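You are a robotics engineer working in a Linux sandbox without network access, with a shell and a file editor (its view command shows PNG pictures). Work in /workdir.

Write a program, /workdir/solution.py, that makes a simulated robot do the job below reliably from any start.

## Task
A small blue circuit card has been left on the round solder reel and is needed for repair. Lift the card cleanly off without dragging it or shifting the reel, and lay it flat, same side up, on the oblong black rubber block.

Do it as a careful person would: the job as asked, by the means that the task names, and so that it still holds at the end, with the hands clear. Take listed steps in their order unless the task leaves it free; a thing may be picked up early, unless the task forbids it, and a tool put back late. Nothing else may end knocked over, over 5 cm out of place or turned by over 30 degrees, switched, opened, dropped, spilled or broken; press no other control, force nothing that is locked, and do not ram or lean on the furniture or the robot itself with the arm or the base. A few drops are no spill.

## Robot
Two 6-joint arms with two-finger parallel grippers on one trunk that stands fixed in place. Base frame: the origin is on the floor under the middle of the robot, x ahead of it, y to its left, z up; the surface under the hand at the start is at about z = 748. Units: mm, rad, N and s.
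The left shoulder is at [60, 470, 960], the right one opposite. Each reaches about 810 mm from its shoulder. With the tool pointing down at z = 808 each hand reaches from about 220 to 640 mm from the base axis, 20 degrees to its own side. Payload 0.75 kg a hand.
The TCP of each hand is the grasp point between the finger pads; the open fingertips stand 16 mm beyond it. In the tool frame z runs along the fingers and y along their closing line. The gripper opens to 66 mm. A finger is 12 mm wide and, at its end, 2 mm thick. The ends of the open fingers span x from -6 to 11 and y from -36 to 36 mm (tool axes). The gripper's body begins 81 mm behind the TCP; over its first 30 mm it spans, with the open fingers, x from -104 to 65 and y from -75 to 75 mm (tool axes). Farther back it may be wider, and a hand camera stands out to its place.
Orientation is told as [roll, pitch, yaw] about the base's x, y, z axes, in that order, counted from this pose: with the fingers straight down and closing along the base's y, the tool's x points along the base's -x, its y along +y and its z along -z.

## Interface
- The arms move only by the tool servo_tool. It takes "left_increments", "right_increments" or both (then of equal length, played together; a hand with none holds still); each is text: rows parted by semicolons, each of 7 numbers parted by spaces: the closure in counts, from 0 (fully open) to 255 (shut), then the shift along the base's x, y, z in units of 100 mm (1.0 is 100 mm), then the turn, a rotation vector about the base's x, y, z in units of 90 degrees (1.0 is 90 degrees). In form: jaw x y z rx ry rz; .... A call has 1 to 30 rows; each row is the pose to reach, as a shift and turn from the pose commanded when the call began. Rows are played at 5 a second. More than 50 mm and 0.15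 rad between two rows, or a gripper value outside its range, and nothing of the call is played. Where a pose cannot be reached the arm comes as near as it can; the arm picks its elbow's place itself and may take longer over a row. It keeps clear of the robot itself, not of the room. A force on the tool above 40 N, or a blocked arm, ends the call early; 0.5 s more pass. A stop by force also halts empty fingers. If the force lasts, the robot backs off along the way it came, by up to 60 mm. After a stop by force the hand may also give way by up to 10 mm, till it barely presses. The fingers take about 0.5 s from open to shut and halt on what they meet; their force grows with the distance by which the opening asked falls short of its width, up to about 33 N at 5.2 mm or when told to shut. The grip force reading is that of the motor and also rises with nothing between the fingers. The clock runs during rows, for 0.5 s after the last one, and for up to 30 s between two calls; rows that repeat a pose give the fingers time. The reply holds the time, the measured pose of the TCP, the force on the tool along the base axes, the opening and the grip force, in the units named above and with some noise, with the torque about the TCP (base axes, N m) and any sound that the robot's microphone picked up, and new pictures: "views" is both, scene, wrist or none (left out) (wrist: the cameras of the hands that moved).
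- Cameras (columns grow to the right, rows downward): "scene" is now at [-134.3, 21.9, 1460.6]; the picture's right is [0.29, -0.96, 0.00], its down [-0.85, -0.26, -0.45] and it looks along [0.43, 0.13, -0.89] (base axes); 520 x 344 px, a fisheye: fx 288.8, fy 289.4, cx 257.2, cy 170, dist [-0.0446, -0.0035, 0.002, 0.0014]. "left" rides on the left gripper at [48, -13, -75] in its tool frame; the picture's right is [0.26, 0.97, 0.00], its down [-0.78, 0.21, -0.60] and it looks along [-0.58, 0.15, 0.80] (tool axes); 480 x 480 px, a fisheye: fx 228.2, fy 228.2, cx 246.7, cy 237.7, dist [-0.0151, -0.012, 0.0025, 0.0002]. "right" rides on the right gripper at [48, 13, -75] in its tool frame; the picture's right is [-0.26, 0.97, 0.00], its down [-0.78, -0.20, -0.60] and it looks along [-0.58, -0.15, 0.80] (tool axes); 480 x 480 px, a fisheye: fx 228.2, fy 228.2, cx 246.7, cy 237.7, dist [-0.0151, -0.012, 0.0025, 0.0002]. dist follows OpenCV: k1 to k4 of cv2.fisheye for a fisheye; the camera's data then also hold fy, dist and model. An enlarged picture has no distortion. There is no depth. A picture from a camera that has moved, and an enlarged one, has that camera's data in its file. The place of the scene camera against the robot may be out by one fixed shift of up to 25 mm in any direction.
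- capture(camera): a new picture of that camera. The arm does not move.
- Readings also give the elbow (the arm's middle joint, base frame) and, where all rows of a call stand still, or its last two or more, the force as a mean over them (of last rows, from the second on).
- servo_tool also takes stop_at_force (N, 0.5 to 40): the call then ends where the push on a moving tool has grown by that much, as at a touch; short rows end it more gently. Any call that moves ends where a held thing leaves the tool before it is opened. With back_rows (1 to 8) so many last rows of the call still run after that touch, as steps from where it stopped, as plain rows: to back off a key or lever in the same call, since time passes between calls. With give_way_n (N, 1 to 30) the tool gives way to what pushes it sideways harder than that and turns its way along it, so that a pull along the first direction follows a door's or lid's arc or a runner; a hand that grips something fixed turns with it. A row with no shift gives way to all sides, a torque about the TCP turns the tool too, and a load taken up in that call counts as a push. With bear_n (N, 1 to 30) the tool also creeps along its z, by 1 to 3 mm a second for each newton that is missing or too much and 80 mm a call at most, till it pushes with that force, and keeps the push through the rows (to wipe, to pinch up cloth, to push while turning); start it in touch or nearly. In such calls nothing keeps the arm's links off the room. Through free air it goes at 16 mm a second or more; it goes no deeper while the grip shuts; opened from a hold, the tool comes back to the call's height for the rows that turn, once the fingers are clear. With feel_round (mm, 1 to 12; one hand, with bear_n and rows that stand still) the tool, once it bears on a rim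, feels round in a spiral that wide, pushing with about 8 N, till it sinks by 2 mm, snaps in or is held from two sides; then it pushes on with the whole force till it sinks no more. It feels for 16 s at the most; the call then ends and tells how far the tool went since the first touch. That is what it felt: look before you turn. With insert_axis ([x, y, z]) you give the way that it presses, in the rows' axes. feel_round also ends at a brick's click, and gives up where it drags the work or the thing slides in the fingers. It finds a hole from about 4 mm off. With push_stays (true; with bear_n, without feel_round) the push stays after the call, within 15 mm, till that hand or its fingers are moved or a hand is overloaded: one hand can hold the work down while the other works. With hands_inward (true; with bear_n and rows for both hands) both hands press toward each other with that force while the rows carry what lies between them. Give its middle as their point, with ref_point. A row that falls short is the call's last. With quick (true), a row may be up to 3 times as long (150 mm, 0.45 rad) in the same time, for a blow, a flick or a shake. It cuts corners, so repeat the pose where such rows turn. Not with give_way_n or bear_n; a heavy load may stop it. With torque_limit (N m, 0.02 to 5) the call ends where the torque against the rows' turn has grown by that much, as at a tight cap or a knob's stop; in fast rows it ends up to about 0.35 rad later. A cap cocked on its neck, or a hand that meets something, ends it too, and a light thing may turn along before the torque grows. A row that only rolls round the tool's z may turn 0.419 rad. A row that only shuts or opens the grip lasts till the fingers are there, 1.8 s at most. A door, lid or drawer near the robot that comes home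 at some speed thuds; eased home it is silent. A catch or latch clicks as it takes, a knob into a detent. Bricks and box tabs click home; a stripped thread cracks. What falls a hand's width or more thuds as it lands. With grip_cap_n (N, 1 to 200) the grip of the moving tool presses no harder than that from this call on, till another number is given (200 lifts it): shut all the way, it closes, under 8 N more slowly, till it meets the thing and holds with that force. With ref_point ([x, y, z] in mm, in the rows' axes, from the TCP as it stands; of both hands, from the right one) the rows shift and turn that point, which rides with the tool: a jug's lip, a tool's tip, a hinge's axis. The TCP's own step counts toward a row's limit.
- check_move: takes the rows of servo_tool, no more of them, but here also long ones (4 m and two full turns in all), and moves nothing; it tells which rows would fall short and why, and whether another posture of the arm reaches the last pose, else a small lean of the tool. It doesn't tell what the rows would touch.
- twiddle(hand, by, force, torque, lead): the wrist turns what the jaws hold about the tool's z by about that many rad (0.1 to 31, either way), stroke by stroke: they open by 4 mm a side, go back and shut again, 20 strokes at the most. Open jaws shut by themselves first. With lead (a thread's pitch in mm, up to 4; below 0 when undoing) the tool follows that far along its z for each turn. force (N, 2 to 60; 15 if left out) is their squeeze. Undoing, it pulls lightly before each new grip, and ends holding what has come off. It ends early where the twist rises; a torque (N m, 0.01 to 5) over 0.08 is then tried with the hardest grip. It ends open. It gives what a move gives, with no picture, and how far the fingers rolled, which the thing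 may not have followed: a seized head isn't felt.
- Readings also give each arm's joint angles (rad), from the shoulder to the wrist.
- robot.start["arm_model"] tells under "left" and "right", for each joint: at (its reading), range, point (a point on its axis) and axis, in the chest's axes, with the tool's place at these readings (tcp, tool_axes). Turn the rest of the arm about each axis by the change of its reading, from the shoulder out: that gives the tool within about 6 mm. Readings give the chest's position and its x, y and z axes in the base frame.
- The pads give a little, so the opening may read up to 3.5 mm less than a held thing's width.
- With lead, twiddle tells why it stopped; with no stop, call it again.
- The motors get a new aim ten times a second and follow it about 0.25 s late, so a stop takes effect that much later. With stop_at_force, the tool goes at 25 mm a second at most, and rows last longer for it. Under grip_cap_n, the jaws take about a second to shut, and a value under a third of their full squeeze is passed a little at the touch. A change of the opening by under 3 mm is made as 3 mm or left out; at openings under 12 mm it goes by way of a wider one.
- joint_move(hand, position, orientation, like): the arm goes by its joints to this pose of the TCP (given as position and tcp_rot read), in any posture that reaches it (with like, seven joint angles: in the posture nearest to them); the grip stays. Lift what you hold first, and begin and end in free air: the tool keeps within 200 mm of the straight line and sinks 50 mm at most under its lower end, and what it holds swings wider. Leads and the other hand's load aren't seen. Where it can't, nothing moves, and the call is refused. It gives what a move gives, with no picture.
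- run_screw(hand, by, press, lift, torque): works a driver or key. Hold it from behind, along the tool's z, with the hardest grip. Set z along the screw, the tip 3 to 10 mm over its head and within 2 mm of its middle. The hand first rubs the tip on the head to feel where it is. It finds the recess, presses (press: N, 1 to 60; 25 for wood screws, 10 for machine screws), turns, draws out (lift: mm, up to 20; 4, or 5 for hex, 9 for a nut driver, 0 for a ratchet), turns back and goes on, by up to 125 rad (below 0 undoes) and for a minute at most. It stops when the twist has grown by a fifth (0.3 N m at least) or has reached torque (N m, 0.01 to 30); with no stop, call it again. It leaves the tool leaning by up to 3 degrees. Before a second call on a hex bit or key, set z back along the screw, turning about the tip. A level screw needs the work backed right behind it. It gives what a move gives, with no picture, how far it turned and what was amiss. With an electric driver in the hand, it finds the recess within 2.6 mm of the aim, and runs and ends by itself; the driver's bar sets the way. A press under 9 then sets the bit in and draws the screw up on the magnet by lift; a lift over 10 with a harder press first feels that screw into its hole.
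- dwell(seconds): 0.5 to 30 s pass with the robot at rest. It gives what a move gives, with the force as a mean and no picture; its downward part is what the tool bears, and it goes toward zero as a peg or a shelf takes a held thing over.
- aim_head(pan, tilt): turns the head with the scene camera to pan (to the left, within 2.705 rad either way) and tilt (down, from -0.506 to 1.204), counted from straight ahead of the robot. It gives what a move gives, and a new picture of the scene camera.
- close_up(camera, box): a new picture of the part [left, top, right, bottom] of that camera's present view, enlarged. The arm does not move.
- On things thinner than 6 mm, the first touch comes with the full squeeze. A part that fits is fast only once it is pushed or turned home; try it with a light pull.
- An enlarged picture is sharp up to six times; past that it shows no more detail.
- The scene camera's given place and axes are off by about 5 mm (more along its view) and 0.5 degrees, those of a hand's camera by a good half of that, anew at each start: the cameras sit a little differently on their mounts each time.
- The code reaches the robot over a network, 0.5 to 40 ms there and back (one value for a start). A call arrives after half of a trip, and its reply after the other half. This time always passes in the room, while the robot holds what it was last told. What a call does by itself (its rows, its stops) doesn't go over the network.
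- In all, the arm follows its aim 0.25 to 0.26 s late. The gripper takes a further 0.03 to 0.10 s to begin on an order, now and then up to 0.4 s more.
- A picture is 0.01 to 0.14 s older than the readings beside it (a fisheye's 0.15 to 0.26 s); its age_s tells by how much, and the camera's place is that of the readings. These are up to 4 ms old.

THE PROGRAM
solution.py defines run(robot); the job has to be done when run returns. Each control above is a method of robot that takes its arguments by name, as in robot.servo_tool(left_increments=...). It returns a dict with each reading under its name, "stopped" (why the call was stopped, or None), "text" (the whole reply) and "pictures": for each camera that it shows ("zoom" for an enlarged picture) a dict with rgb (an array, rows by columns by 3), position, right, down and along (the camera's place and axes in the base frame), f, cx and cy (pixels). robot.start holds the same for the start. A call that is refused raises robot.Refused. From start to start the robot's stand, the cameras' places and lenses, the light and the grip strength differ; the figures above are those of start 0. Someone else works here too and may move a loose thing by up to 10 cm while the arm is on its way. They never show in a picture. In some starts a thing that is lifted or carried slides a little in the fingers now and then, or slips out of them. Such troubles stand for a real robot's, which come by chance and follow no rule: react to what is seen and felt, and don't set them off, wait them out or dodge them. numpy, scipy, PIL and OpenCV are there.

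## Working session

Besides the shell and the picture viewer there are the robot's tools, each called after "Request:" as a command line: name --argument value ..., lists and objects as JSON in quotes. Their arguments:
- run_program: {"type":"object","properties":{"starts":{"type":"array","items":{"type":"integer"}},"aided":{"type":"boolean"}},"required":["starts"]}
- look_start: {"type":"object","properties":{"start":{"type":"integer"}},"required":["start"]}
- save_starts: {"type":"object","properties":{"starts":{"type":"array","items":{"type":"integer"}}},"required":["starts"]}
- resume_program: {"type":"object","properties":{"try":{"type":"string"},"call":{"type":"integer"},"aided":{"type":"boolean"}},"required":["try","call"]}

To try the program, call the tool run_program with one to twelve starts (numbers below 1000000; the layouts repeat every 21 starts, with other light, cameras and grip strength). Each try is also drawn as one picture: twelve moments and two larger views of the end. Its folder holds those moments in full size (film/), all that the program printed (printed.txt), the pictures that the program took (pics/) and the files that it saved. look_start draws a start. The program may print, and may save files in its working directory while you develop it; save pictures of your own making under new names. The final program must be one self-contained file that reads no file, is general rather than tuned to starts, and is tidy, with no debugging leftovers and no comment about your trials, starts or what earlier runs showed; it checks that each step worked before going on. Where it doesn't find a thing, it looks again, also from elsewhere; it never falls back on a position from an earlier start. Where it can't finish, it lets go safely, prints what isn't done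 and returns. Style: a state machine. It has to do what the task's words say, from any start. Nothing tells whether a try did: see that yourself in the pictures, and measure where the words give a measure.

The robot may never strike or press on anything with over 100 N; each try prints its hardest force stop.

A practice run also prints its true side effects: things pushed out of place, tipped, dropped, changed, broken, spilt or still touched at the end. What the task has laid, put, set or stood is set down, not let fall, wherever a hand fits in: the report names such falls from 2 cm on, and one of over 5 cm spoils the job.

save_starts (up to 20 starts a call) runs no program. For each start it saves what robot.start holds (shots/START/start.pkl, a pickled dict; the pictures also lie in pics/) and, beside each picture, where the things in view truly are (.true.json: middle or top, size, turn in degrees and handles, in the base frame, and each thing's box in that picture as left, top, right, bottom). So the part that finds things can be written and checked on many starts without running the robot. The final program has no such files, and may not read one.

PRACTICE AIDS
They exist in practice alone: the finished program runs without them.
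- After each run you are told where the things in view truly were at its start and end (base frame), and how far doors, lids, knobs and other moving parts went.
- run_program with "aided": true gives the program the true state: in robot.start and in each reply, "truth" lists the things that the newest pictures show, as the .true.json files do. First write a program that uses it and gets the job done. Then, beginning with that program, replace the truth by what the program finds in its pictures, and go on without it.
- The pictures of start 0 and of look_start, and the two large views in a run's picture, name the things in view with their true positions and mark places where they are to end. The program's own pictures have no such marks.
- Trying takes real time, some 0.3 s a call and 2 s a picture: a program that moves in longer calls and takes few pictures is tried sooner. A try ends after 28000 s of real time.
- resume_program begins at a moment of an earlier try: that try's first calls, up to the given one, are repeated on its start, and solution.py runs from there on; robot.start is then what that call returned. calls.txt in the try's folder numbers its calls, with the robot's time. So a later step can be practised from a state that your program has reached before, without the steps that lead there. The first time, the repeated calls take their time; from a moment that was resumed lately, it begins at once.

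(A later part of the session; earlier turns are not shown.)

View /workdir/v/m.png

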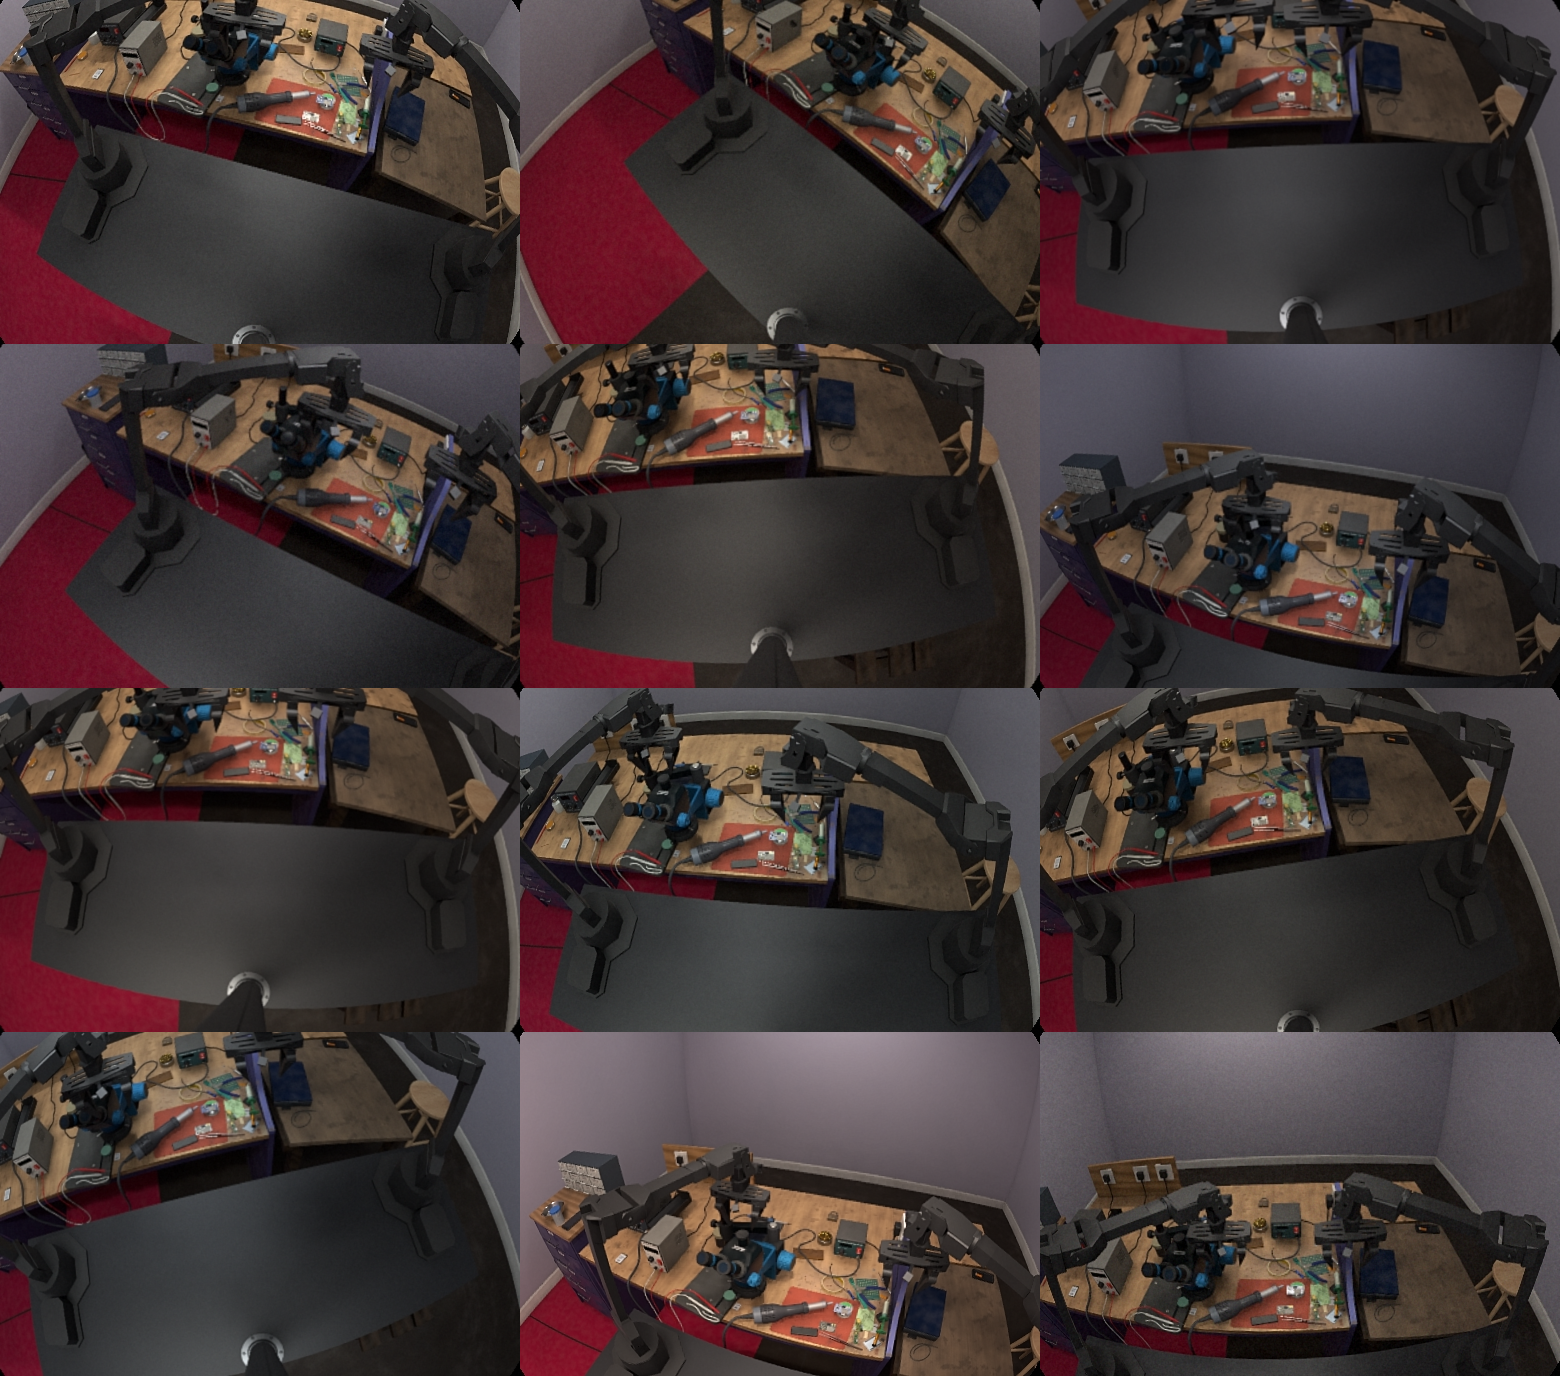

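```bash
cd /workdir && cat > lib0.py <<'E'
import numpy as np, cv2, pickle, json
from scipy.spatial.transform import Rotation as Rot
HOME=np.diag([-1.,1.,-1.])
def tool_R(rpy): return Rot.from_euler('xyz',rpy).as_matrix()@HOME
def project(p,P):
    P=np.atleast_2d(P)-p['position']
    c=np.stack([P@p['right'],P@p['down'],P@p['along']],-1)
    fy=p.get('fy',p['f'])
    if p.get('model')=='fisheye':
        r=np.hypot(c[...,0],c[...,1]); th=np.arctan2(r,c[...,2]); k=p['dist']
        d=th*(1+k[0]*th**2+k[1]*th**4+k[2]*th**6+k[3]*th**8)/np.maximum(r,1e-9)
    else: d=1/c[...,2]
    return np.stack([p['cx']+p['f']*c[...,0]*d,p['cy']+fy*c[...,1]*d],-1)
class Arm:
    def __init__(s,robot,hand='right'):
        s.robot=robot; s.hand=hand; s.r=robot.start
        s.p=np.array(s.r[hand+'_position'],float); s.R=tool_R(s.r[hand+'_tcp_rot']); s.jaw=0
    def rows(s,p,R,jaw,step,hold):
        d=p-s.p; w=Rot.from_matrix(R@s.R.T).as_rotvec()
        n=int(max(1,np.ceil(np.linalg.norm(d)/step),np.ceil(np.linalg.norm(w)/0.12)))
        rows=[[jaw,*(d*k/n/100),*(w*k/n/(np.pi/2))] for k in range(1,n+1)]
        rows+= [rows[-1]]*hold
        return '; '.join('%d '%r[0]+' '.join('%.5f'%x for x in r[1:]) for r in rows)
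    def go(s,p,R=None,jaw=None,step=30,hold=2,**kw):
        p=np.array(p,float); R=s.R if R is None else R; jaw=s.jaw if jaw is None else jaw
        s.r=s.robot.servo_tool(**{s.hand+'_increments':s.rows(p,R,jaw,step,hold)},**kw)
        s.p,s.R,s.jaw=p,R,jaw
        r=s.r;h=s.hand
        print('go',np.round(p,1),'->',r[h+'_position'],'rot err',np.round(np.degrees(Rot.from_matrix(tool_R(r[h+'_tcp_rot'])@R.T).as_rotvec()),2),'F',r[h+'_force'],'open',r[h+'_opening'],r[h+'_grasp_force'],r['stopped'],r[h+'_joint angles'])
        return r
def lean(yaw,roll): return (Rot.from_euler('x',roll,degrees=True)*Rot.from_euler('z',yaw,degrees=True)).as_matrix()@HOME
E
cat lib0.py > solution.py; cat >> solution.py <<'E'
def run(robot):
    a=Arm(robot)
    r=robot.aim_head(pan=0.0,tilt=0.9)
    p=r['pictures']['scene']
    for P,h in [([430,0,770],60),([478,-15,788],22),([385,75,770],25),([380,-150,1000],90)]:
        u,v=project(p,np.array(P))[0]
        z=robot.close_up(camera='scene',box=[int(u-h*1.5),int(max(0,v-h)),int(u+h*1.5),int(v+h)])
        print(z['text'], {k:(v if k!='rgb' else v.shape) for k,v in z['pictures']['zoom'].items()})
    for yaw in (90,-90):
      for P in ([478,-15,800],[385,75,785],[335,125,785],[429,34,800]):
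        for ro in (10,20,25):
            print(yaw,P,ro,robot.check_move(right_increments=a.rows(np.array(P,float),lean(yaw,ro),0,400,0))['text'][:400])
    a.go([400,-30,980],lean(0,20),views='both')
    a.go([440,0,920],lean(-90,22),views='both')
    a.go([478,-15,860],lean(-90,22),views='both')
    z=robot.close_up(camera='right',box=[160,120,320,280])
    a.go([478,-15,825],lean(-90,22),views='both')
    z=robot.close_up(camera='right',box=[140,120,360,340])
    print(z['text'], {k:(v if k!='rgb' else v.shape) for k,v in z['pictures']['zoom'].items()})
    a.go([478,-15,860],lean(-90,22),jaw=128,views='both')
    a.go([385,65,860],lean(-90,22),jaw=255,views='both')
E
```

```text
(no output)
```

Request:
run_program --starts '[0]' --aided true

```text
start 0: the program ran to its end; ended at 13 s after 37 calls; force stops 0; side effects: none; picture: runs/003_start0/film.png
truly, at the start (base frame, mm): blue spare phone board middle [478.0, -15.0, 788.0], turned -92.0 degrees; black hard rubber block middle [385.0, 75.0, 766.0], turned -80.0 degrees; solder reel middle [487.0, -24.0, 775.0], turned -90.0 degrees; zoom knob middle [395.0, 265.0, 947.0], turned to 60.0 degrees (shut 0.0, open 240.0); microscope head middle [426.0, 260.0, 939.0], slid to -0.5 (shut -20.0, open 30.0); ring lamp dial middle [378.0, 267.0, 866.0], turned to 0.0 degrees (shut 0.0, open 180.0); gold screwdriver middle [423.0, -139.0, 767.0], turned -9.0 degrees; small phone display middle [394.0, -128.0, 761.0], turned -136.0 degrees; syringe plunger middle [450.0, -148.0, 780.0], slid to 0.0 (shut 0.0, open 45.0); steel tweezers leaf middle [373.0, -45.0, 767.0], turned to -0.0 degrees (shut 0.0, open 4.0); steel tweezers middle [380.0, -36.0, 767.0], turned 77.0 degrees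; hot-air gun middle [428.0, 139.0, 789.0], turned -61.0 degrees; narrow charging board middle [405.0, -76.0, 762.0], turned -171.0 degrees; grey rubber boot middle [412.0, -158.0, 762.0], turned -115.0 degrees; cream paper strip middle [421.0, -104.0, 760.0], its own corners [[408.0, -99.0, 760.0], [408.0, -109.0, 760.0], [434.0, -109.0, 760.0], [434.0, -99.0, 760.0]], 100% lying open; paper scrap middle [449.0, -128.0, 760.0], its own corners [[433.0, -117.0, 760.0], [431.0, -134.0, 760.0], [465.0, -138.0, 760.0], [467.0, -121.0, 760.0]], 100% lying open
truly, at the end (base frame, mm): blue spare phone board middle [477.0, -14.0, 788.0], turned -92.0 degrees; black hard rubber block middle [385.0, 75.0, 766.0], turned -80.0 degrees; solder reel middle [487.0, -24.0, 775.0], turned -90.0 degrees; burnt charging port middle [408.0, 24.0, 765.0], turned -89.0 degrees; phone board middle [421.0, 14.0, 764.0], turned -89.0 degrees; red silicone mat middle [450.0, 52.0, 761.0], turned -90.0 degrees; steel tweezers leaf middle [373.0, -45.0, 767.0], turned to -0.0 degrees (shut 0.0, open 4.0); steel tweezers middle [380.0, -36.0, 767.0], turned 77.0 degrees; hot-air gun middle [428.0, 138.0, 789.0], turned -61.0 degrees; small shield can middle [435.0, -66.0, 761.0], turned -90.0 degrees; narrow charging board middle [405.0, -76.0, 762.0], turned -171.0 degrees; zoom knob middle [395.0, 265.0, 947.0], turned to 60.0 degrees (shut 0.0, open 240.0); scrap microphone board middle [451.0, -78.0, 763.0], turned -162.0 degrees; cream paper strip middle [421.0, -104.0, 760.0], its own corners [[408.0, -99.0, 760.0], [408.0, -109.0, 760.0], [434.0, -109.0, 760.0], [434.0, -99.0, 760.0]], 100% lying open; microscope head middle [426.0, 260.0, 939.0], slid to -0.5 (shut -20.0, open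 30.0); green wiping cloth middle [475.0, -94.0, 764.0], its own corners [[436.0, -66.0, 762.0], [437.0, -124.0, 763.0], [511.0, -120.0, 768.0], [514.0, -68.0, 768.0]], 93% lying open
truly, parts that move: zoom knob turns from 0 (shut) to 240 (open) degrees: 60 at the start, 60 to 60 on the way, 60 at the end; microscope head slides from -20 (shut) to 30 (open) mm: -0.5 at the start, -0.5 to -0.5 on the way, -0.5 at the end; ring lamp dial turns from 0 (shut) to 180 (open) degrees: 0 at the start, 0 to 0 on the way, 0 at the end; syringe plunger slides from 0 (shut) to 45 (open) mm: 0 at the start, 0 to 0 on the way, 0 at the end; steel tweezers leaf turns from 0 (shut) to 4 (open) degrees: -0 at the start, -0 to -0 on the way, -0 at the end
785] 10 right hand would fall short: row 13, 14 (row 13: joint 2 at its end (1 is at the shoulder); short by 9.0 mm and 0.035 rad; no clear posture reaches the last pose from here; it does with the tool turned by [0.524, 0.0, -0.017] rad about the base axes)
90 [335, 125, 785] 20 every row is in reach
90 [335, 125, 785] 25 every row is in reach
90 [429, 34, 800] 10 every row is in reach
90 [429, 34, 800] 20 every row is in reach
90 [429, 34, 800] 25 every row is in reach
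-90 [478, -15, 800] 10 every row is in reach
-90 [478, -15, 800] 20 every row is in reach
-90 [478, -15, 800] 25 every row is in reach
-90 [385, 75, 785] 10 every row is in reach
-90 [385, 75, 785] 20 every row is in reach
-90 [385, 75, 785] 25 every row is in reach
-90 [335, 125, 785] 10 right hand would fall short: row 13, 14 (row 13: joint 2 at its end (1 is at the shoulder); short by 16.0 mm and 0.07 rad; no clear posture reaches the last pose from here; it does with the tool turned by [0.524, 0.0, 0.017] rad about the base axes)
-90 [335, 125, 785] 20 every row is in reach
-90 [335, 125, 785] 25 every row is in reach
-90 [429, 34, 800] 10 every row is in reach
-90 [429, 34, 800] 20 every row is in reach
-90 [429, 34, 800] 25 every row is in reach
go [400. -30. 980.] -> [396.6, -33.0, 979.6] rot err [-0.23 -0.11 -0.4 ] F [-14.2, -15.6, -4.2] open 66.0 0.1 None [0.833, 0.518, 0.0, 1.133, 0.241, 1.239, 0.789]
go [440.   0. 920.] -> [436.3, -2.4, 919.4] rot err [-1.89 -0.16 -0.13] F [-18.2, -19.0, -2.6] open 66.0 0.1 None [0.815, 0.757, 0.0, 0.915, 0.251, 1.216, 2.33]
go [478. -15. 860.] -> [474.3, -18.7, 858.2] rot err [-2.18  0.01 -0.3 ] F [-17.6, -16.0, 0.8] open 66.0 0.0 None [0.747, 0.885, 0.0, 0.88, 0.276, 1.15, 2.239]
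go [478. -15. 825.] -> [477.1, -16.0, 829.7] rot err [-1.49 -0.64 -0.32] F [5.7, 4.9, 5.5] open 66.0 0.1 None [0.747, 0.923, 0.0, 0.906, 0.288, 1.072, 2.211]
1.78 times; it has an f, cx and cy of its own {'position': array([489.7,   3. , 916. ]), 'right': array([ 0.9664, -0.2448, -0.0781]), 'down': array([-0.2137, -0.9344,  0.285 ]), 'along': array([-0.1427, -0.2587, -0.9554]), 'f': 406.2, 'cx': 231.0, 'cy': 260.1, 'age_s': 0.241, 'rgb': (480, 480, 3)}
go [478. -15. 860.] -> [471.7, -21.2, 833.9] rot err [-3.31  1.31 -0.22] F [-3.6, -3.9, -7.6] open 33.0 0.1 None [0.747, 0.922, 0.0, 0.888, 0.279, 1.136, 2.232]
go [385.  65. 860.] -> [379.6, 57.7, 840.0] rot err [-3.49  0.66 -0.17] F [-5.4, -6.4, -4.3] open 0.0 26.4 None [0.965, 0.904, 0.0, 0.899, 0.216, 1.084, 2.463]
```

```bash
cd /workdir; ls runs/003_start0 runs/003_start0/*/; cat runs/003_start0/calls.txt | cut -c1-200 | tail -12; head -c 2500 runs/003_start0/printed.txt
```

```text
runs/003_start0:
calls.txt
film
film.png
pics
printed.txt
solution.py

runs/003_start0/film/:
00_0s.png
01_1s.png
02_1s.png
03_3s.png
04_7s.png
05_9s.png
06_9s.png
07_10s.png
08_11s.png
09_13s.png
10_13s.png
11_13s.png

runs/003_start0/pics/:
000_left.json
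000_left.png
000_right.json
000_right.png
000_scene.json
000_scene.png
001_scene.json
001_scene.png
002_zoom.json
002_zoom.png
003_zoom.json
003_zoom.png
004_zoom.json
004_zoom.png
005_zoom.json
005_zoom.png
030_right.json
030_right.png
030_scene.json
030_scene.png
031_right.json
031_right.png
031_scene.json
031_scene.png
032_right.json
032_right.png
032_scene.json
032_scene.png
033_zoom.json
033_zoom.png
034_right.json
034_right.png
034_scene.json
034_scene.png
035_zoom.json
035_zoom.png
036_right.json
036_right.png
036_scene.json
036_scene.png
037_right.json
037_right.png
037_scene.json
037_scene.png
26 1.5 s check_move
27 1.5 s check_move
28 1.6 s check_move
29 1.6 s check_move
30 3.5 s servo_tool
31 7.2 s servo_tool
32 8.8 s servo_tool
33 8.8 s close_up
34 10.1 s servo_tool
35 10.1 s close_up
36 11.5 s servo_tool
37 13.4 s servo_tool
2.73 times; it has an f, cx and cy of its own {'position': array([-1.1370e+02, -1.0000e-01,  1.4776e+03]), 'right': array([-6.e-04, -1.e+00,  0.e+00]), 'down': array([-7.838e-01,  5.000e-04, -6.210e-01]), 'along': array([ 6.210e-01, -4.000e-04, -7.838e-01]), 'f': 787.5, 'cx': 260.5, 'cy': 247.9, 'age_s': 0.215, 'rgb': (520, 520, 3)}
6.72 times; it has an f, cx and cy of its own {'position': array([-1.1370e+02, -1.0000e-01,  1.4776e+03]), 'right': array([-6.e-04, -1.e+00,  0.e+00]), 'down': array([-7.838e-01,  5.000e-04, -6.211e-01]), 'along': array([ 6.211e-01, -4.000e-04, -7.838e-01]), 'f': 1939.9, 'cx': 233.8, 'cy': 341.4, 'age_s': 0.202, 'rgb': (520, 520, 3)}
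6.72 times; it has an f, cx and cy of its own {'position': array([-1.1370e+02, -1.0000e-01,  1.4776e+03]), 'right': array([-6.e-04, -1.e+00,  0.e+00]), 'down': array([-7.838e-01,  5.000e-04, -6.211e-01]), 'along': array([ 6.211e-01, -4.000e-04, -7.838e-01]), 'f': 1939.9, 'cx': 437.7, 'cy': 149.4, 'age_s': 0.188, 'rgb': (520, 520, 3)}
1.48 times; it has an f, cx and cy of its own {'position': array([-1.1370e+02, -1.0000e-01,  1.4776e+03]), 'right': array([-6.e-04, -1.e+00,  0.e+00]), 'down': array([-7.838e-01,  5.000e-04, -6.211e-01]), 'along': array([ 6.211e-01, -4.000e-04, -7.838e-01]), 'f': 427.4, 'cx': 120.4, 'cy': 341.5, 'age_s': 0.208, 'rgb': (520, 520, 3)}
90 [478, -15, 800] 10 every row is in reach
90 [478, -15, 800] 20 every row is in reach
90 [478, -15, 800] 25 every row is in reach
90 [385, 75, 785] 10 every row is in reach
90 [385, 75, 785] 20 every row is in reach
90 [385, 75, 785] 25 every row is in reach
90 [335, 125, 785] 10 right hand would fall short: row 13, 14 (row 13: joint 2 at its end (1 is at the shoulder); short by 9.0 mm and 0.035 rad; no clear posture reaches the last pose from here; it does with the tool turned by [0.524, 0.0, -0.017] rad about the base axes)
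90 [335, 125, 785] 20 every row is in reach
90 [335, 125, 785] 25 every row is in reach
90 [429, 34, 800] 10 every row is in reach
90 [429, 34, 800] 20 every row is in reach
90 [429, 34, 800] 25 every row is in reach
-90 [478, -15, 800] 10 every row is in reach
-90 [478, -15, 800] 20 every row is in reach
-90 [478, -15, 800] 25 every row is in reach
-90 [385, 75, 785] 10 every row is in reach
-90 [385, 75, 785] 20 every row is in reach
-90 [385, 75, 785] 25 every row is in reach
-90 [335, 125, 785] 10 right hand would fall short: row 13, 14 (row 13: joint 2 at its end (1 is at the shoulder); short by 16.0 mm and 0.07
```

View /workdir/runs/003_start0/film.png

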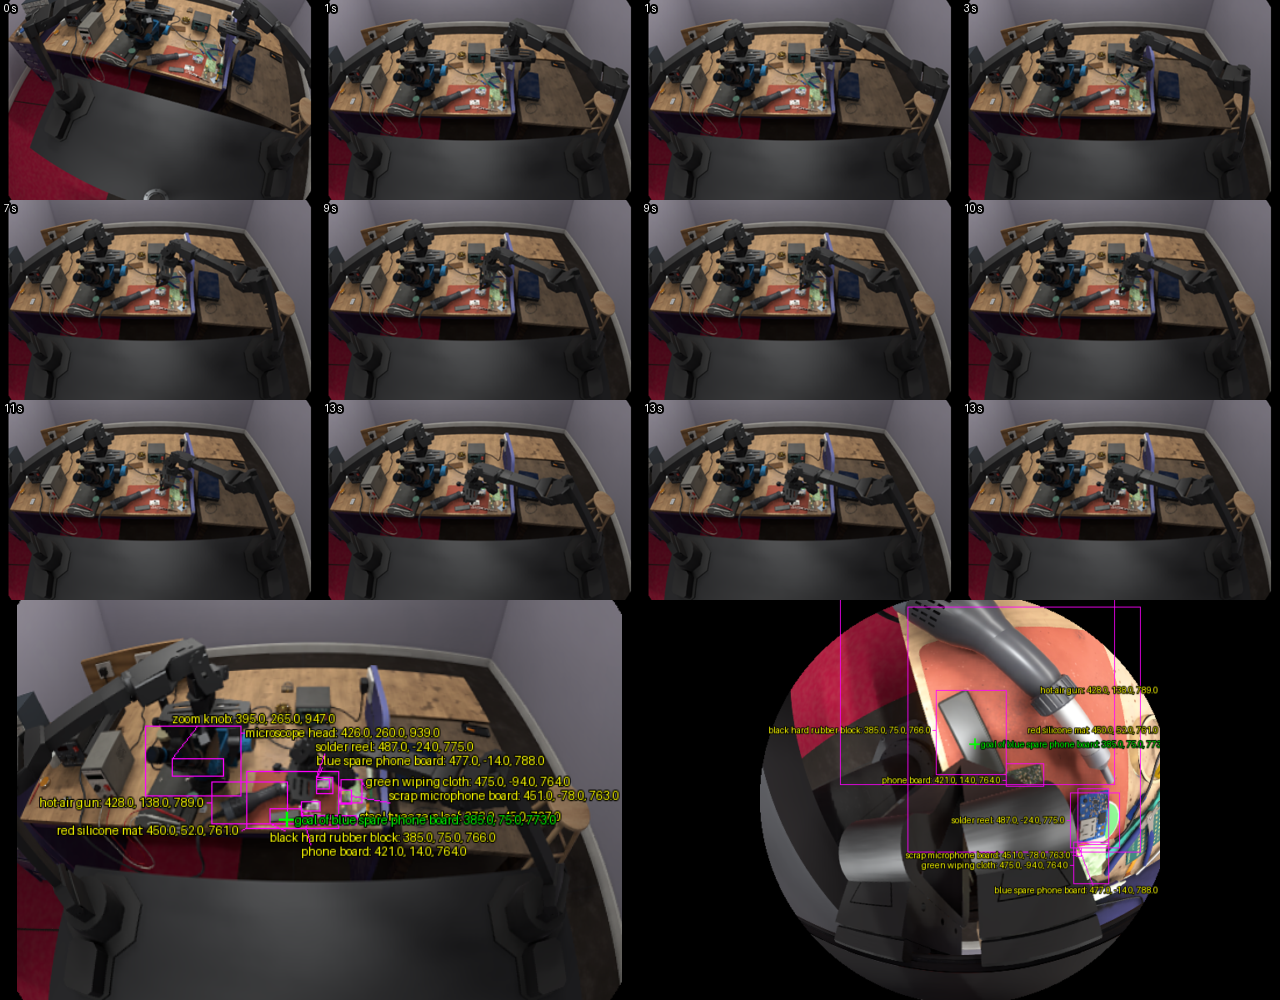

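```bash
cd /workdir && cat > mont.py <<'E'
import sys,cv2,numpy as np
out,cols,size=sys.argv[1],int(sys.argv[2]),int(sys.argv[3])
ims=[]
for f in sys.argv[4:]:
    im=cv2.imread(f); s=size/max(im.shape[:2]); im=cv2.resize(im,None,fx=s,fy=s,interpolation=cv2.INTER_CUBIC if s>1 else cv2.INTER_AREA)
    c=np.zeros((size,size,3),np.uint8); c[:im.shape[0],:im.shape[1]]=im[:size,:size]
    cv2.putText(c,'/'.join(x for x in f.split('/')[-3:] if x!='pics')[-34:],(3,14),0,0.45,(0,255,255),1); ims.append(c)
while len(ims)%cols: ims.append(np.zeros_like(ims[0]))
cv2.imwrite(out,np.vstack([np.hstack(ims[i:i+cols]) for i in range(0,len(ims),cols)]))
E
P=runs/003_start0/pics; python3 mont.py v/a.png 2 620 $P/002_zoom.png $P/003_zoom.png $P/004_zoom.png $P/005_zoom.png;  python3 mont.py v/b.png 3 560 $P/030_right.png $P/031_right.png $P/032_right.png $P/033_zoom.png $P/034_right.png $P/035_zoom.png $P/036_right.png $P/037_right.png $P/034_scene.png
```

```text
(no output)
```

View /workdir/v/a.png

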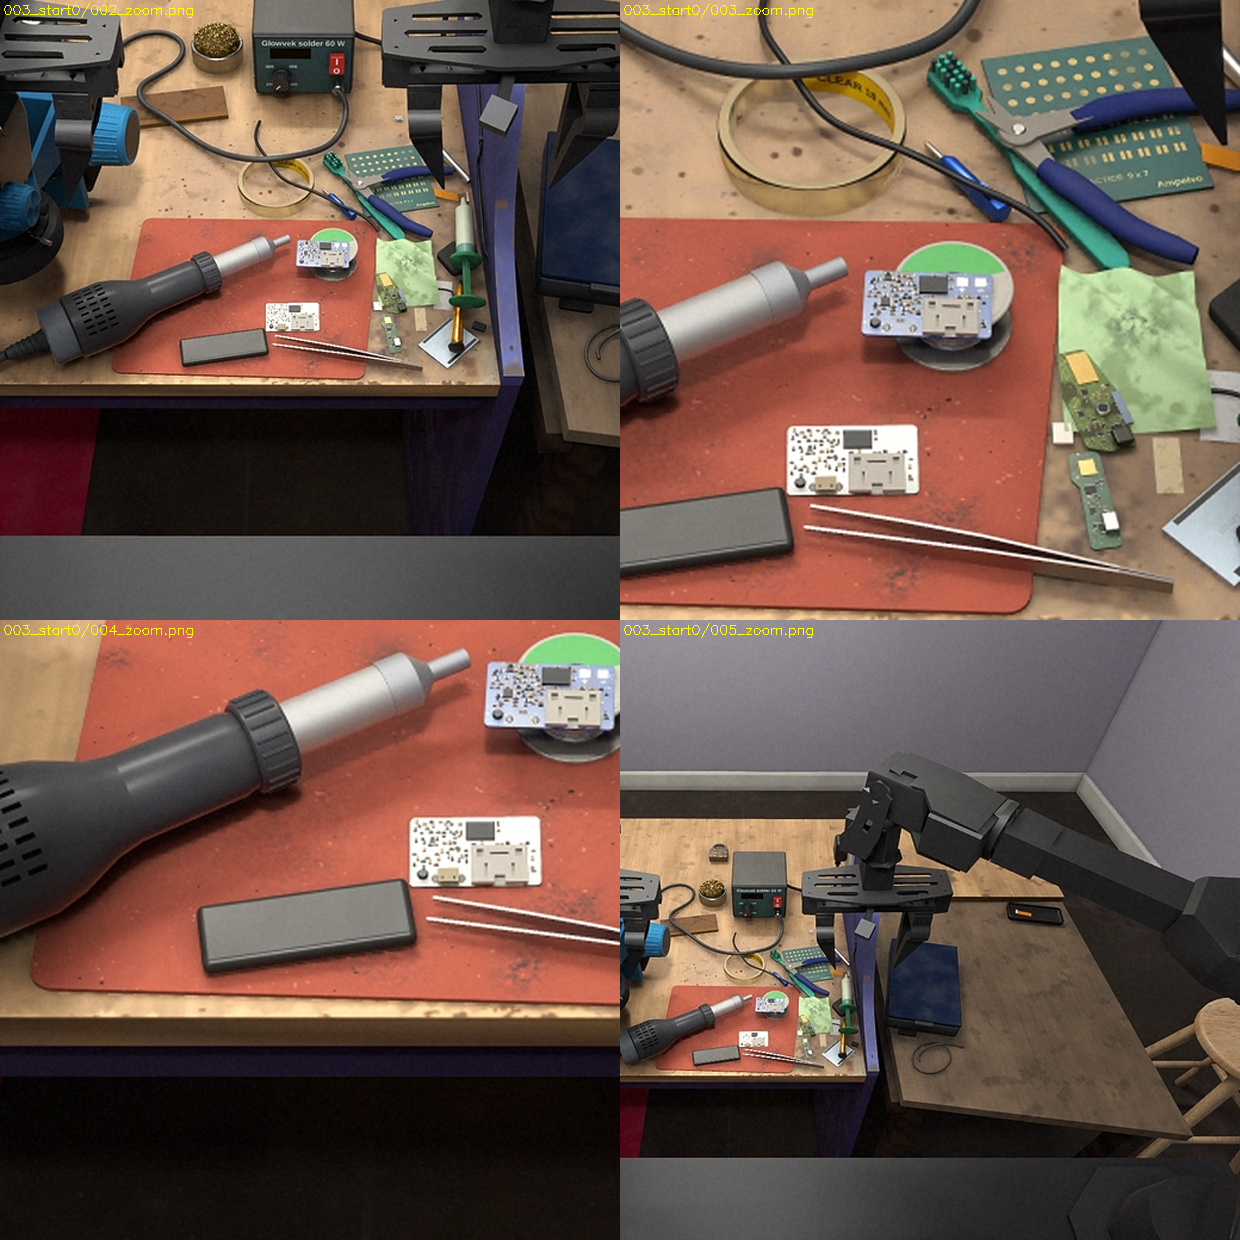

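View /workdir/v/b.png

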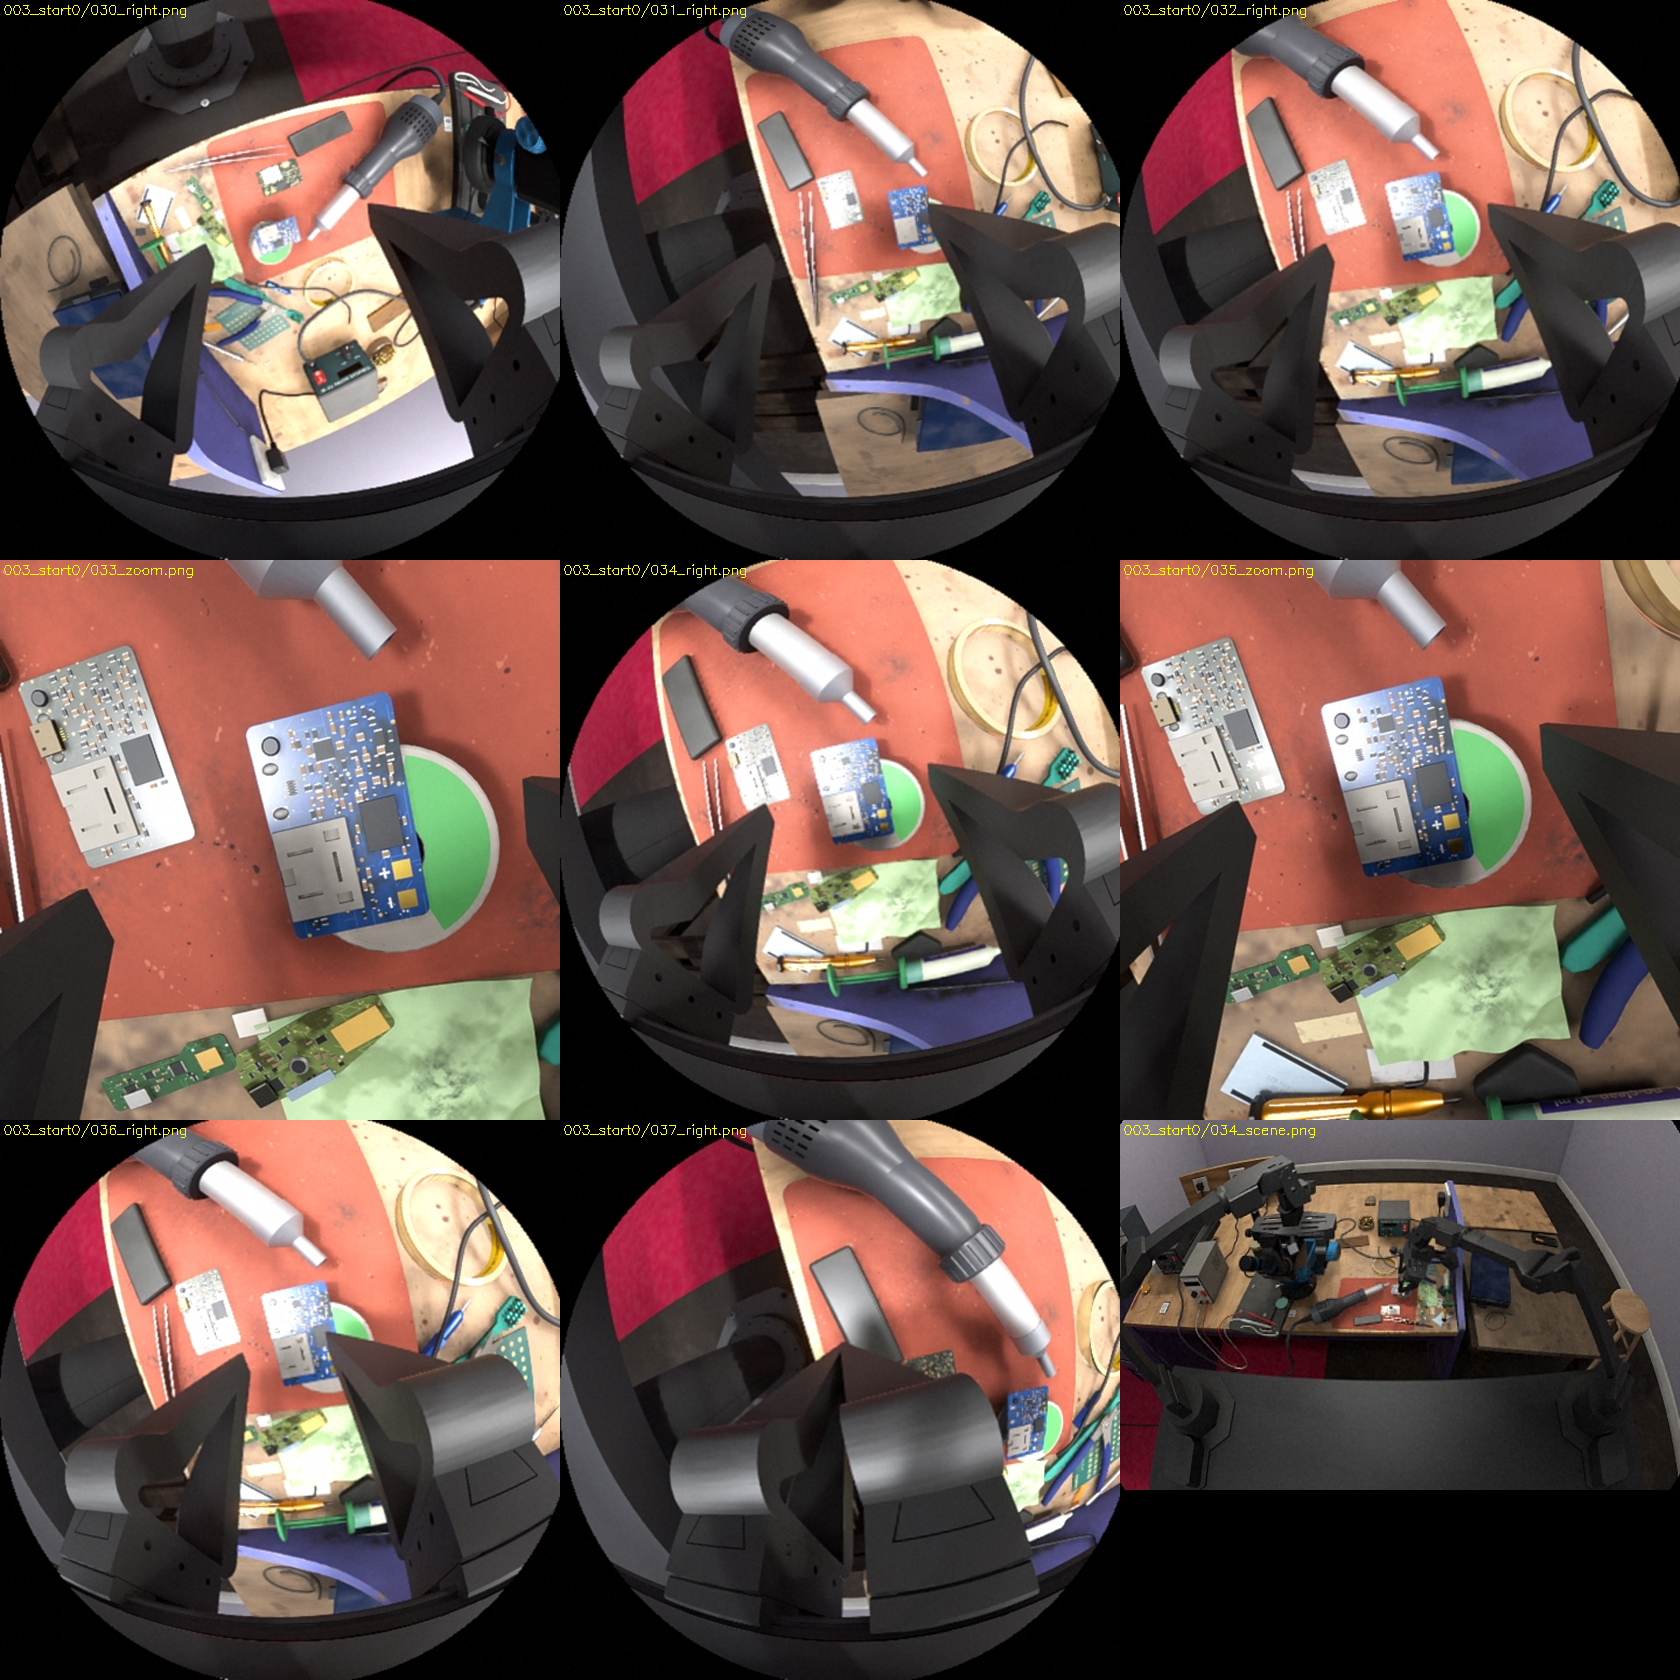

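```bash
cd /workdir && cat >> lib0.py <<'E'
class Kin:
    J=[0,1,3,4,5,6]
    def __init__(s,start,hand='right'):
        m=start['arm_model'][hand]; C=np.array(start['chest axes']).T; c=np.array(start['chest position'])
        s.at=np.array(m['at'])[s.J]; s.pt=np.array(m['point'])[s.J]@C.T+c; ax=np.array(m['axis'])[s.J]@C.T; s.ax=ax/np.linalg.norm(ax,axis=1)[:,None]
        s.p=C@np.array(m['tcp'])+c; s.R=Rot.from_matrix(C@np.array(m['tool_axes']).T).as_matrix()
    def fk(s,q):
        R=np.eye(3);t=np.zeros(3);A=[];P=[]
        for a,p,d in zip(s.ax,s.pt,q-s.at):
            A.append(R@a);P.append(R@p+t)
            Q=Rot.from_rotvec(a*d).as_matrix(); t=R@(p-Q@p)+t; R=R@Q
        p=R@s.p+t;A=np.array(A);P=np.array(P)
        return p,R@s.R,np.vstack([np.cross(A,p-P).T,A.T])
    def ik(s,p,R,q):
        q=np.array(q,float)
        for i in range(30):
            pp,RR,J=s.fk(q); e=np.r_[p-pp,Rot.from_matrix(R@RR.T).as_rotvec()]
            d=np.linalg.solve(J,e); q+=d/max(1,abs(d).max()/0.3)
            if abs(d).max()<1e-7: break
        return q
E
cat lib0.py > solution.py; cat >> solution.py <<'E'
def run(robot):
    a=Arm(robot); k=Kin(robot.start); log=[]
    def rec(tag): log.append((tag,a.p.copy(),a.R.copy(),{x:y for x,y in a.r.items() if x not in('pictures',)}))
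    a.go([400,-30,980],lean(0,20)); rec('go')
    a.go([440,0,920],lean(-90,22)); rec('go')
    a.go([450,-15,880],lean(-90,22)); rec('go')
    for d in (0.5,0.5,1,2,4):
        a.r=robot.dwell(seconds=d); rec('dwell')
    q0=k.ik(a.p,a.R,np.array(a.r['right_joint angles'])[k.J])
    for j in range(6):
        amp=[0.03,0.05,0.05,0.06,0.06,0.06][j]
        for f in list(np.linspace(0,1,5)[1:])+list(np.linspace(1,-1,9)[1:])+list(np.linspace(-1,0,5)[1:]):
            q=q0.copy(); q[j]+=f*amp
            p,R,_=k.fk(q); a.go(p,R,hold=1); rec('j%d'%j)
    for z in [900,920,940,900,880,860,850,845,843,841,839,850,860,870,880]:
        a.go([450,-15,z],lean(-90,22),hold=1); rec('z')
        a.r=robot.dwell(seconds=1); rec('dwell')
    pickle.dump(({x:y for x,y in robot.start.items() if x!='pictures'},log),open('log.pkl','wb'))
E
cat > fr.py <<'E'
import sys; from lib0 import *
np.set_printoptions(suppress=True,linewidth=200,precision=1)
st,log=pickle.load(open(sys.argv[1]+'/log.pkl','rb')); k=Kin(st)
qp=None
for tag,p,R,r in log:
    qr=np.array(r['right_joint angles'])[k.J]
    qm=k.ik(np.array(r['right_position']),tool_R(r['right_tcp_rot']),qr); qc=k.ik(p,R,qr)
    if qp is None: qp=qm
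    print('%-5s %5.1f'%(tag,r['t']),'cmd-meas',' '.join('%6.1f'%x for x in (qc-qm)*1e3),' moved',' '.join('%6.1f'%x for x in (qm-qp)*1e3),'| ik-read %.1f'%(abs(qm-qr).max()*1e3),r['right_position'])
    qp=qm
E
```

```text
(no output)
```

Request:
run_program --starts '[0]' --aided true

```text
start 0: the program ran to its end; ended at 143 s after 134 calls; force stops 0; side effects: none; picture: runs/004_start0/film.png
truly, at the start (base frame, mm): blue spare phone board middle [478.0, -15.0, 788.0], turned -92.0 degrees; black hard rubber block middle [385.0, 75.0, 766.0], turned -80.0 degrees; solder reel middle [487.0, -24.0, 775.0], turned -90.0 degrees; zoom knob middle [395.0, 265.0, 947.0], turned to 60.0 degrees (shut 0.0, open 240.0); microscope head middle [426.0, 260.0, 939.0], slid to -0.5 (shut -20.0, open 30.0); ring lamp dial middle [378.0, 267.0, 866.0], turned to 0.0 degrees (shut 0.0, open 180.0); gold screwdriver middle [423.0, -139.0, 767.0], turned -9.0 degrees; small phone display middle [394.0, -128.0, 761.0], turned -136.0 degrees; syringe plunger middle [450.0, -148.0, 780.0], slid to 0.0 (shut 0.0, open 45.0); steel tweezers leaf middle [373.0, -45.0, 767.0], turned to -0.0 degrees (shut 0.0, open 4.0); steel tweezers middle [380.0, -36.0, 767.0], turned 77.0 degrees; hot-air gun middle [428.0, 139.0, 789.0], turned -61.0 degrees; narrow charging board middle [405.0, -76.0, 762.0], turned -171.0 degrees; grey rubber boot middle [412.0, -158.0, 762.0], turned -115.0 degrees; cream paper strip middle [421.0, -104.0, 760.0], its own corners [[408.0, -99.0, 760.0], [408.0, -109.0, 760.0], [434.0, -109.0, 760.0], [434.0, -99.0, 760.0]], 100% lying open; paper scrap middle [449.0, -128.0, 760.0], its own corners [[433.0, -117.0,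 760.0], [431.0, -134.0, 760.0], [465.0, -138.0, 760.0], [467.0, -121.0, 760.0]], 100% lying open
truly, at the end (base frame, mm): blue spare phone board middle [477.0, -14.0, 788.0], turned -92.0 degrees; black hard rubber block middle [385.0, 75.0, 766.0], turned -80.0 degrees; solder reel middle [487.0, -24.0, 775.0], turned -90.0 degrees; phone board middle [421.0, 14.0, 764.0], turned -89.0 degrees; small shield can middle [435.0, -66.0, 761.0], turned -90.0 degrees; scrap microphone board middle [451.0, -78.0, 763.0], turned -162.0 degrees; burnt charging port middle [408.0, 24.0, 765.0], turned -89.0 degrees; steel tweezers middle [380.0, -36.0, 767.0], turned 77.0 degrees; steel tweezers leaf middle [373.0, -45.0, 767.0], turned to -0.0 degrees (shut 0.0, open 4.0); narrow charging board middle [405.0, -76.0, 762.0], turned -171.0 degrees; green wiping cloth middle [475.0, -94.0, 764.0], its own corners [[436.0, -66.0, 762.0], [437.0, -124.0, 763.0], [511.0, -120.0, 768.0], [514.0, -68.0, 768.0]], 93% lying open; red silicone mat middle [450.0, 52.0, 761.0], turned -90.0 degrees; cream paper strip middle [421.0, -104.0, 760.0], its own corners [[408.0, -99.0, 760.0], [408.0, -109.0, 760.0], [434.0, -109.0, 760.0], [434.0, -99.0, 760.0]], 100% lying open; paper scrap middle [449.0, -128.0, 760.0], its own corners [[433.0, -117.0, 760.0], [431.0, -134.0, 760.0], [465.0, -138.0, 760.0], [467.0, -121.0, 760.0]], 100% lying open; blue side cutters middle [557.0, -82.0, 771.0], turned -90.0 degrees; syringe plunger middle [450.0, -148.0, 780.0], slid to 0.0 (shut 0.0, open 45.0)
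truly, parts that move: zoom knob turns from 0 (shut) to 240 (open) degrees: 60 at the start, 60 to 60 on the way, 60 at the end; microscope head slides from -20 (shut) to 30 (open) mm: -0.5 at the start, -0.5 to -0.5 on the way, -0.5 at the end; ring lamp dial turns from 0 (shut) to 180 (open) degrees: 0 at the start, 0 to 0 on the way, 0 at the end; syringe plunger slides from 0 (shut) to 45 (open) mm: 0 at the start, 0 to 0 on the way, 0 at the end; steel tweezers leaf turns from 0 (shut) to 4 (open) degrees: -0 at the start, -0 to -0 on the way, -0 at the end
.8] rot err [-2.    0.11 -0.14] F [1.3, 2.2, -0.2] open 66.0 0.1 None [0.78, 0.78, 0.0, 1.023, 0.278, 1.103, 2.257]
go [450. -15. 900.] -> [445.8, -19.4, 882.3] rot err [-2.57  1.14 -0.1 ] F [-7.6, -6.0, -5.5] open 66.0 0.0 None [0.778, 0.778, 0.0, 0.998, 0.276, 1.148, 2.269]
go [450. -15. 920.] -> [446.2, -19.3, 896.8] rot err [-2.97  1.52 -0.14] F [-2.9, -2.0, -7.8] open 66.0 0.0 None [0.778, 0.777, 0.0, 0.951, 0.269, 1.204, 2.286]
go [450. -15. 940.] -> [447.3, -17.9, 916.0] rot err [-2.97  1.52 -0.25] F [-2.7, -3.5, -7.9] open 66.0 0.1 None [0.778, 0.773, 0.0, 0.894, 0.264, 1.264, 2.306]
go [450. -15. 900.] -> [448.2, -18.1, 890.2] rot err [-2.29  0.49 -0.4 ] F [14.9, 14.2, 1.5] open 66.0 0.0 None [0.778, 0.773, 0.0, 0.981, 0.271, 1.157, 2.278]
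go [450. -15. 880.] -> [449.4, -17.0, 881.4] rot err [-1.49 -0.26 -0.4 ] F [6.1, 6.1, 5.1] open 66.0 0.0 None [0.778, 0.773, 0.0, 1.014, 0.278, 1.107, 2.26]
go [450. -15. 860.] -> [450.4, -16.7, 864.1] rot err [-1.49 -0.59 -0.41] F [4.4, 4.4, 6.6] open 66.0 0.0 None [0.778, 0.792, 0.0, 1.037, 0.279, 1.063, 2.248]
go [450. -15. 850.] -> [449.3, -17.3, 854.0] rot err [-1.49 -0.53 -0.39] F [3.1, 2.5, 6.2] open 66.0 0.0 None [0.78, 0.799, 0.0, 1.061, 0.284, 1.035, 2.238]
go [450. -15. 845.] -> [449.7, -17.2, 847.8] rot err [-1.49 -0.53 -0.39] F [3.2, 3.0, 6.0] open 66.0 0.1 None [0.78, 0.81, 0.0, 1.063, 0.288, 1.023, 2.234]
go [450. -15. 843.] -> [449.5, -17.2, 846.7] rot err [-1.49 -0.48 -0.37] F [1.7, 1.9, 4.8] open 66.0 0.1 None [0.78, 0.81, 0.0, 1.065, 0.288, 1.023, 2.234]
go [450. -15. 841.] -> [449.4, -17.0, 845.5] rot err [-1.49 -0.42 -0.35] F [2.7, 2.2, 5.0] open 66.0 0.1 None [0.78, 0.813, 0.0, 1.065, 0.288, 1.018, 2.234]
go [450. -15. 839.] -> [449.6, -17.0, 842.6] rot err [-1.6  -0.48 -0.37] F [0.0, -0.5, 5.5] open 66.0 0.0 None [0.78, 0.817, 0.0, 1.066, 0.288, 1.014, 2.232]
go [450. -15. 850.] -> [446.7, -19.0, 841.4] rot err [-2.17  0.38 -0.27] F [-12.3, -12.6, -2.9] open 66.0 0.0 None [0.78, 0.817, 0.0, 1.066, 0.288, 1.031, 2.236]
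go [450. -15. 860.] -> [446.2, -19.3, 845.8] rot err [-2.63  0.76 -0.24] F [-9.5, -8.6, -4.8] open 66.0 0.1 None [0.78, 0.817, 0.0, 1.051, 0.284, 1.056, 2.243]
go [450. -15. 870.] -> [444.6, -20.9, 847.0] rot err [-3.2   1.31 -0.33] F [-4.1, -2.8, -8.6] open 66.0 0.0 None [0.78, 0.817, 0.0, 1.045, 0.281, 1.075, 2.251]
go [450. -15. 880.] -> [444.2, -21.3, 854.4] rot err [-3.25  1.52 -0.14] F [-2.4, -2.4, -8.5] open 66.0 0.1 None [0.78, 0.808, 0.0, 1.033, 0.278, 1.098, 2.255]
```

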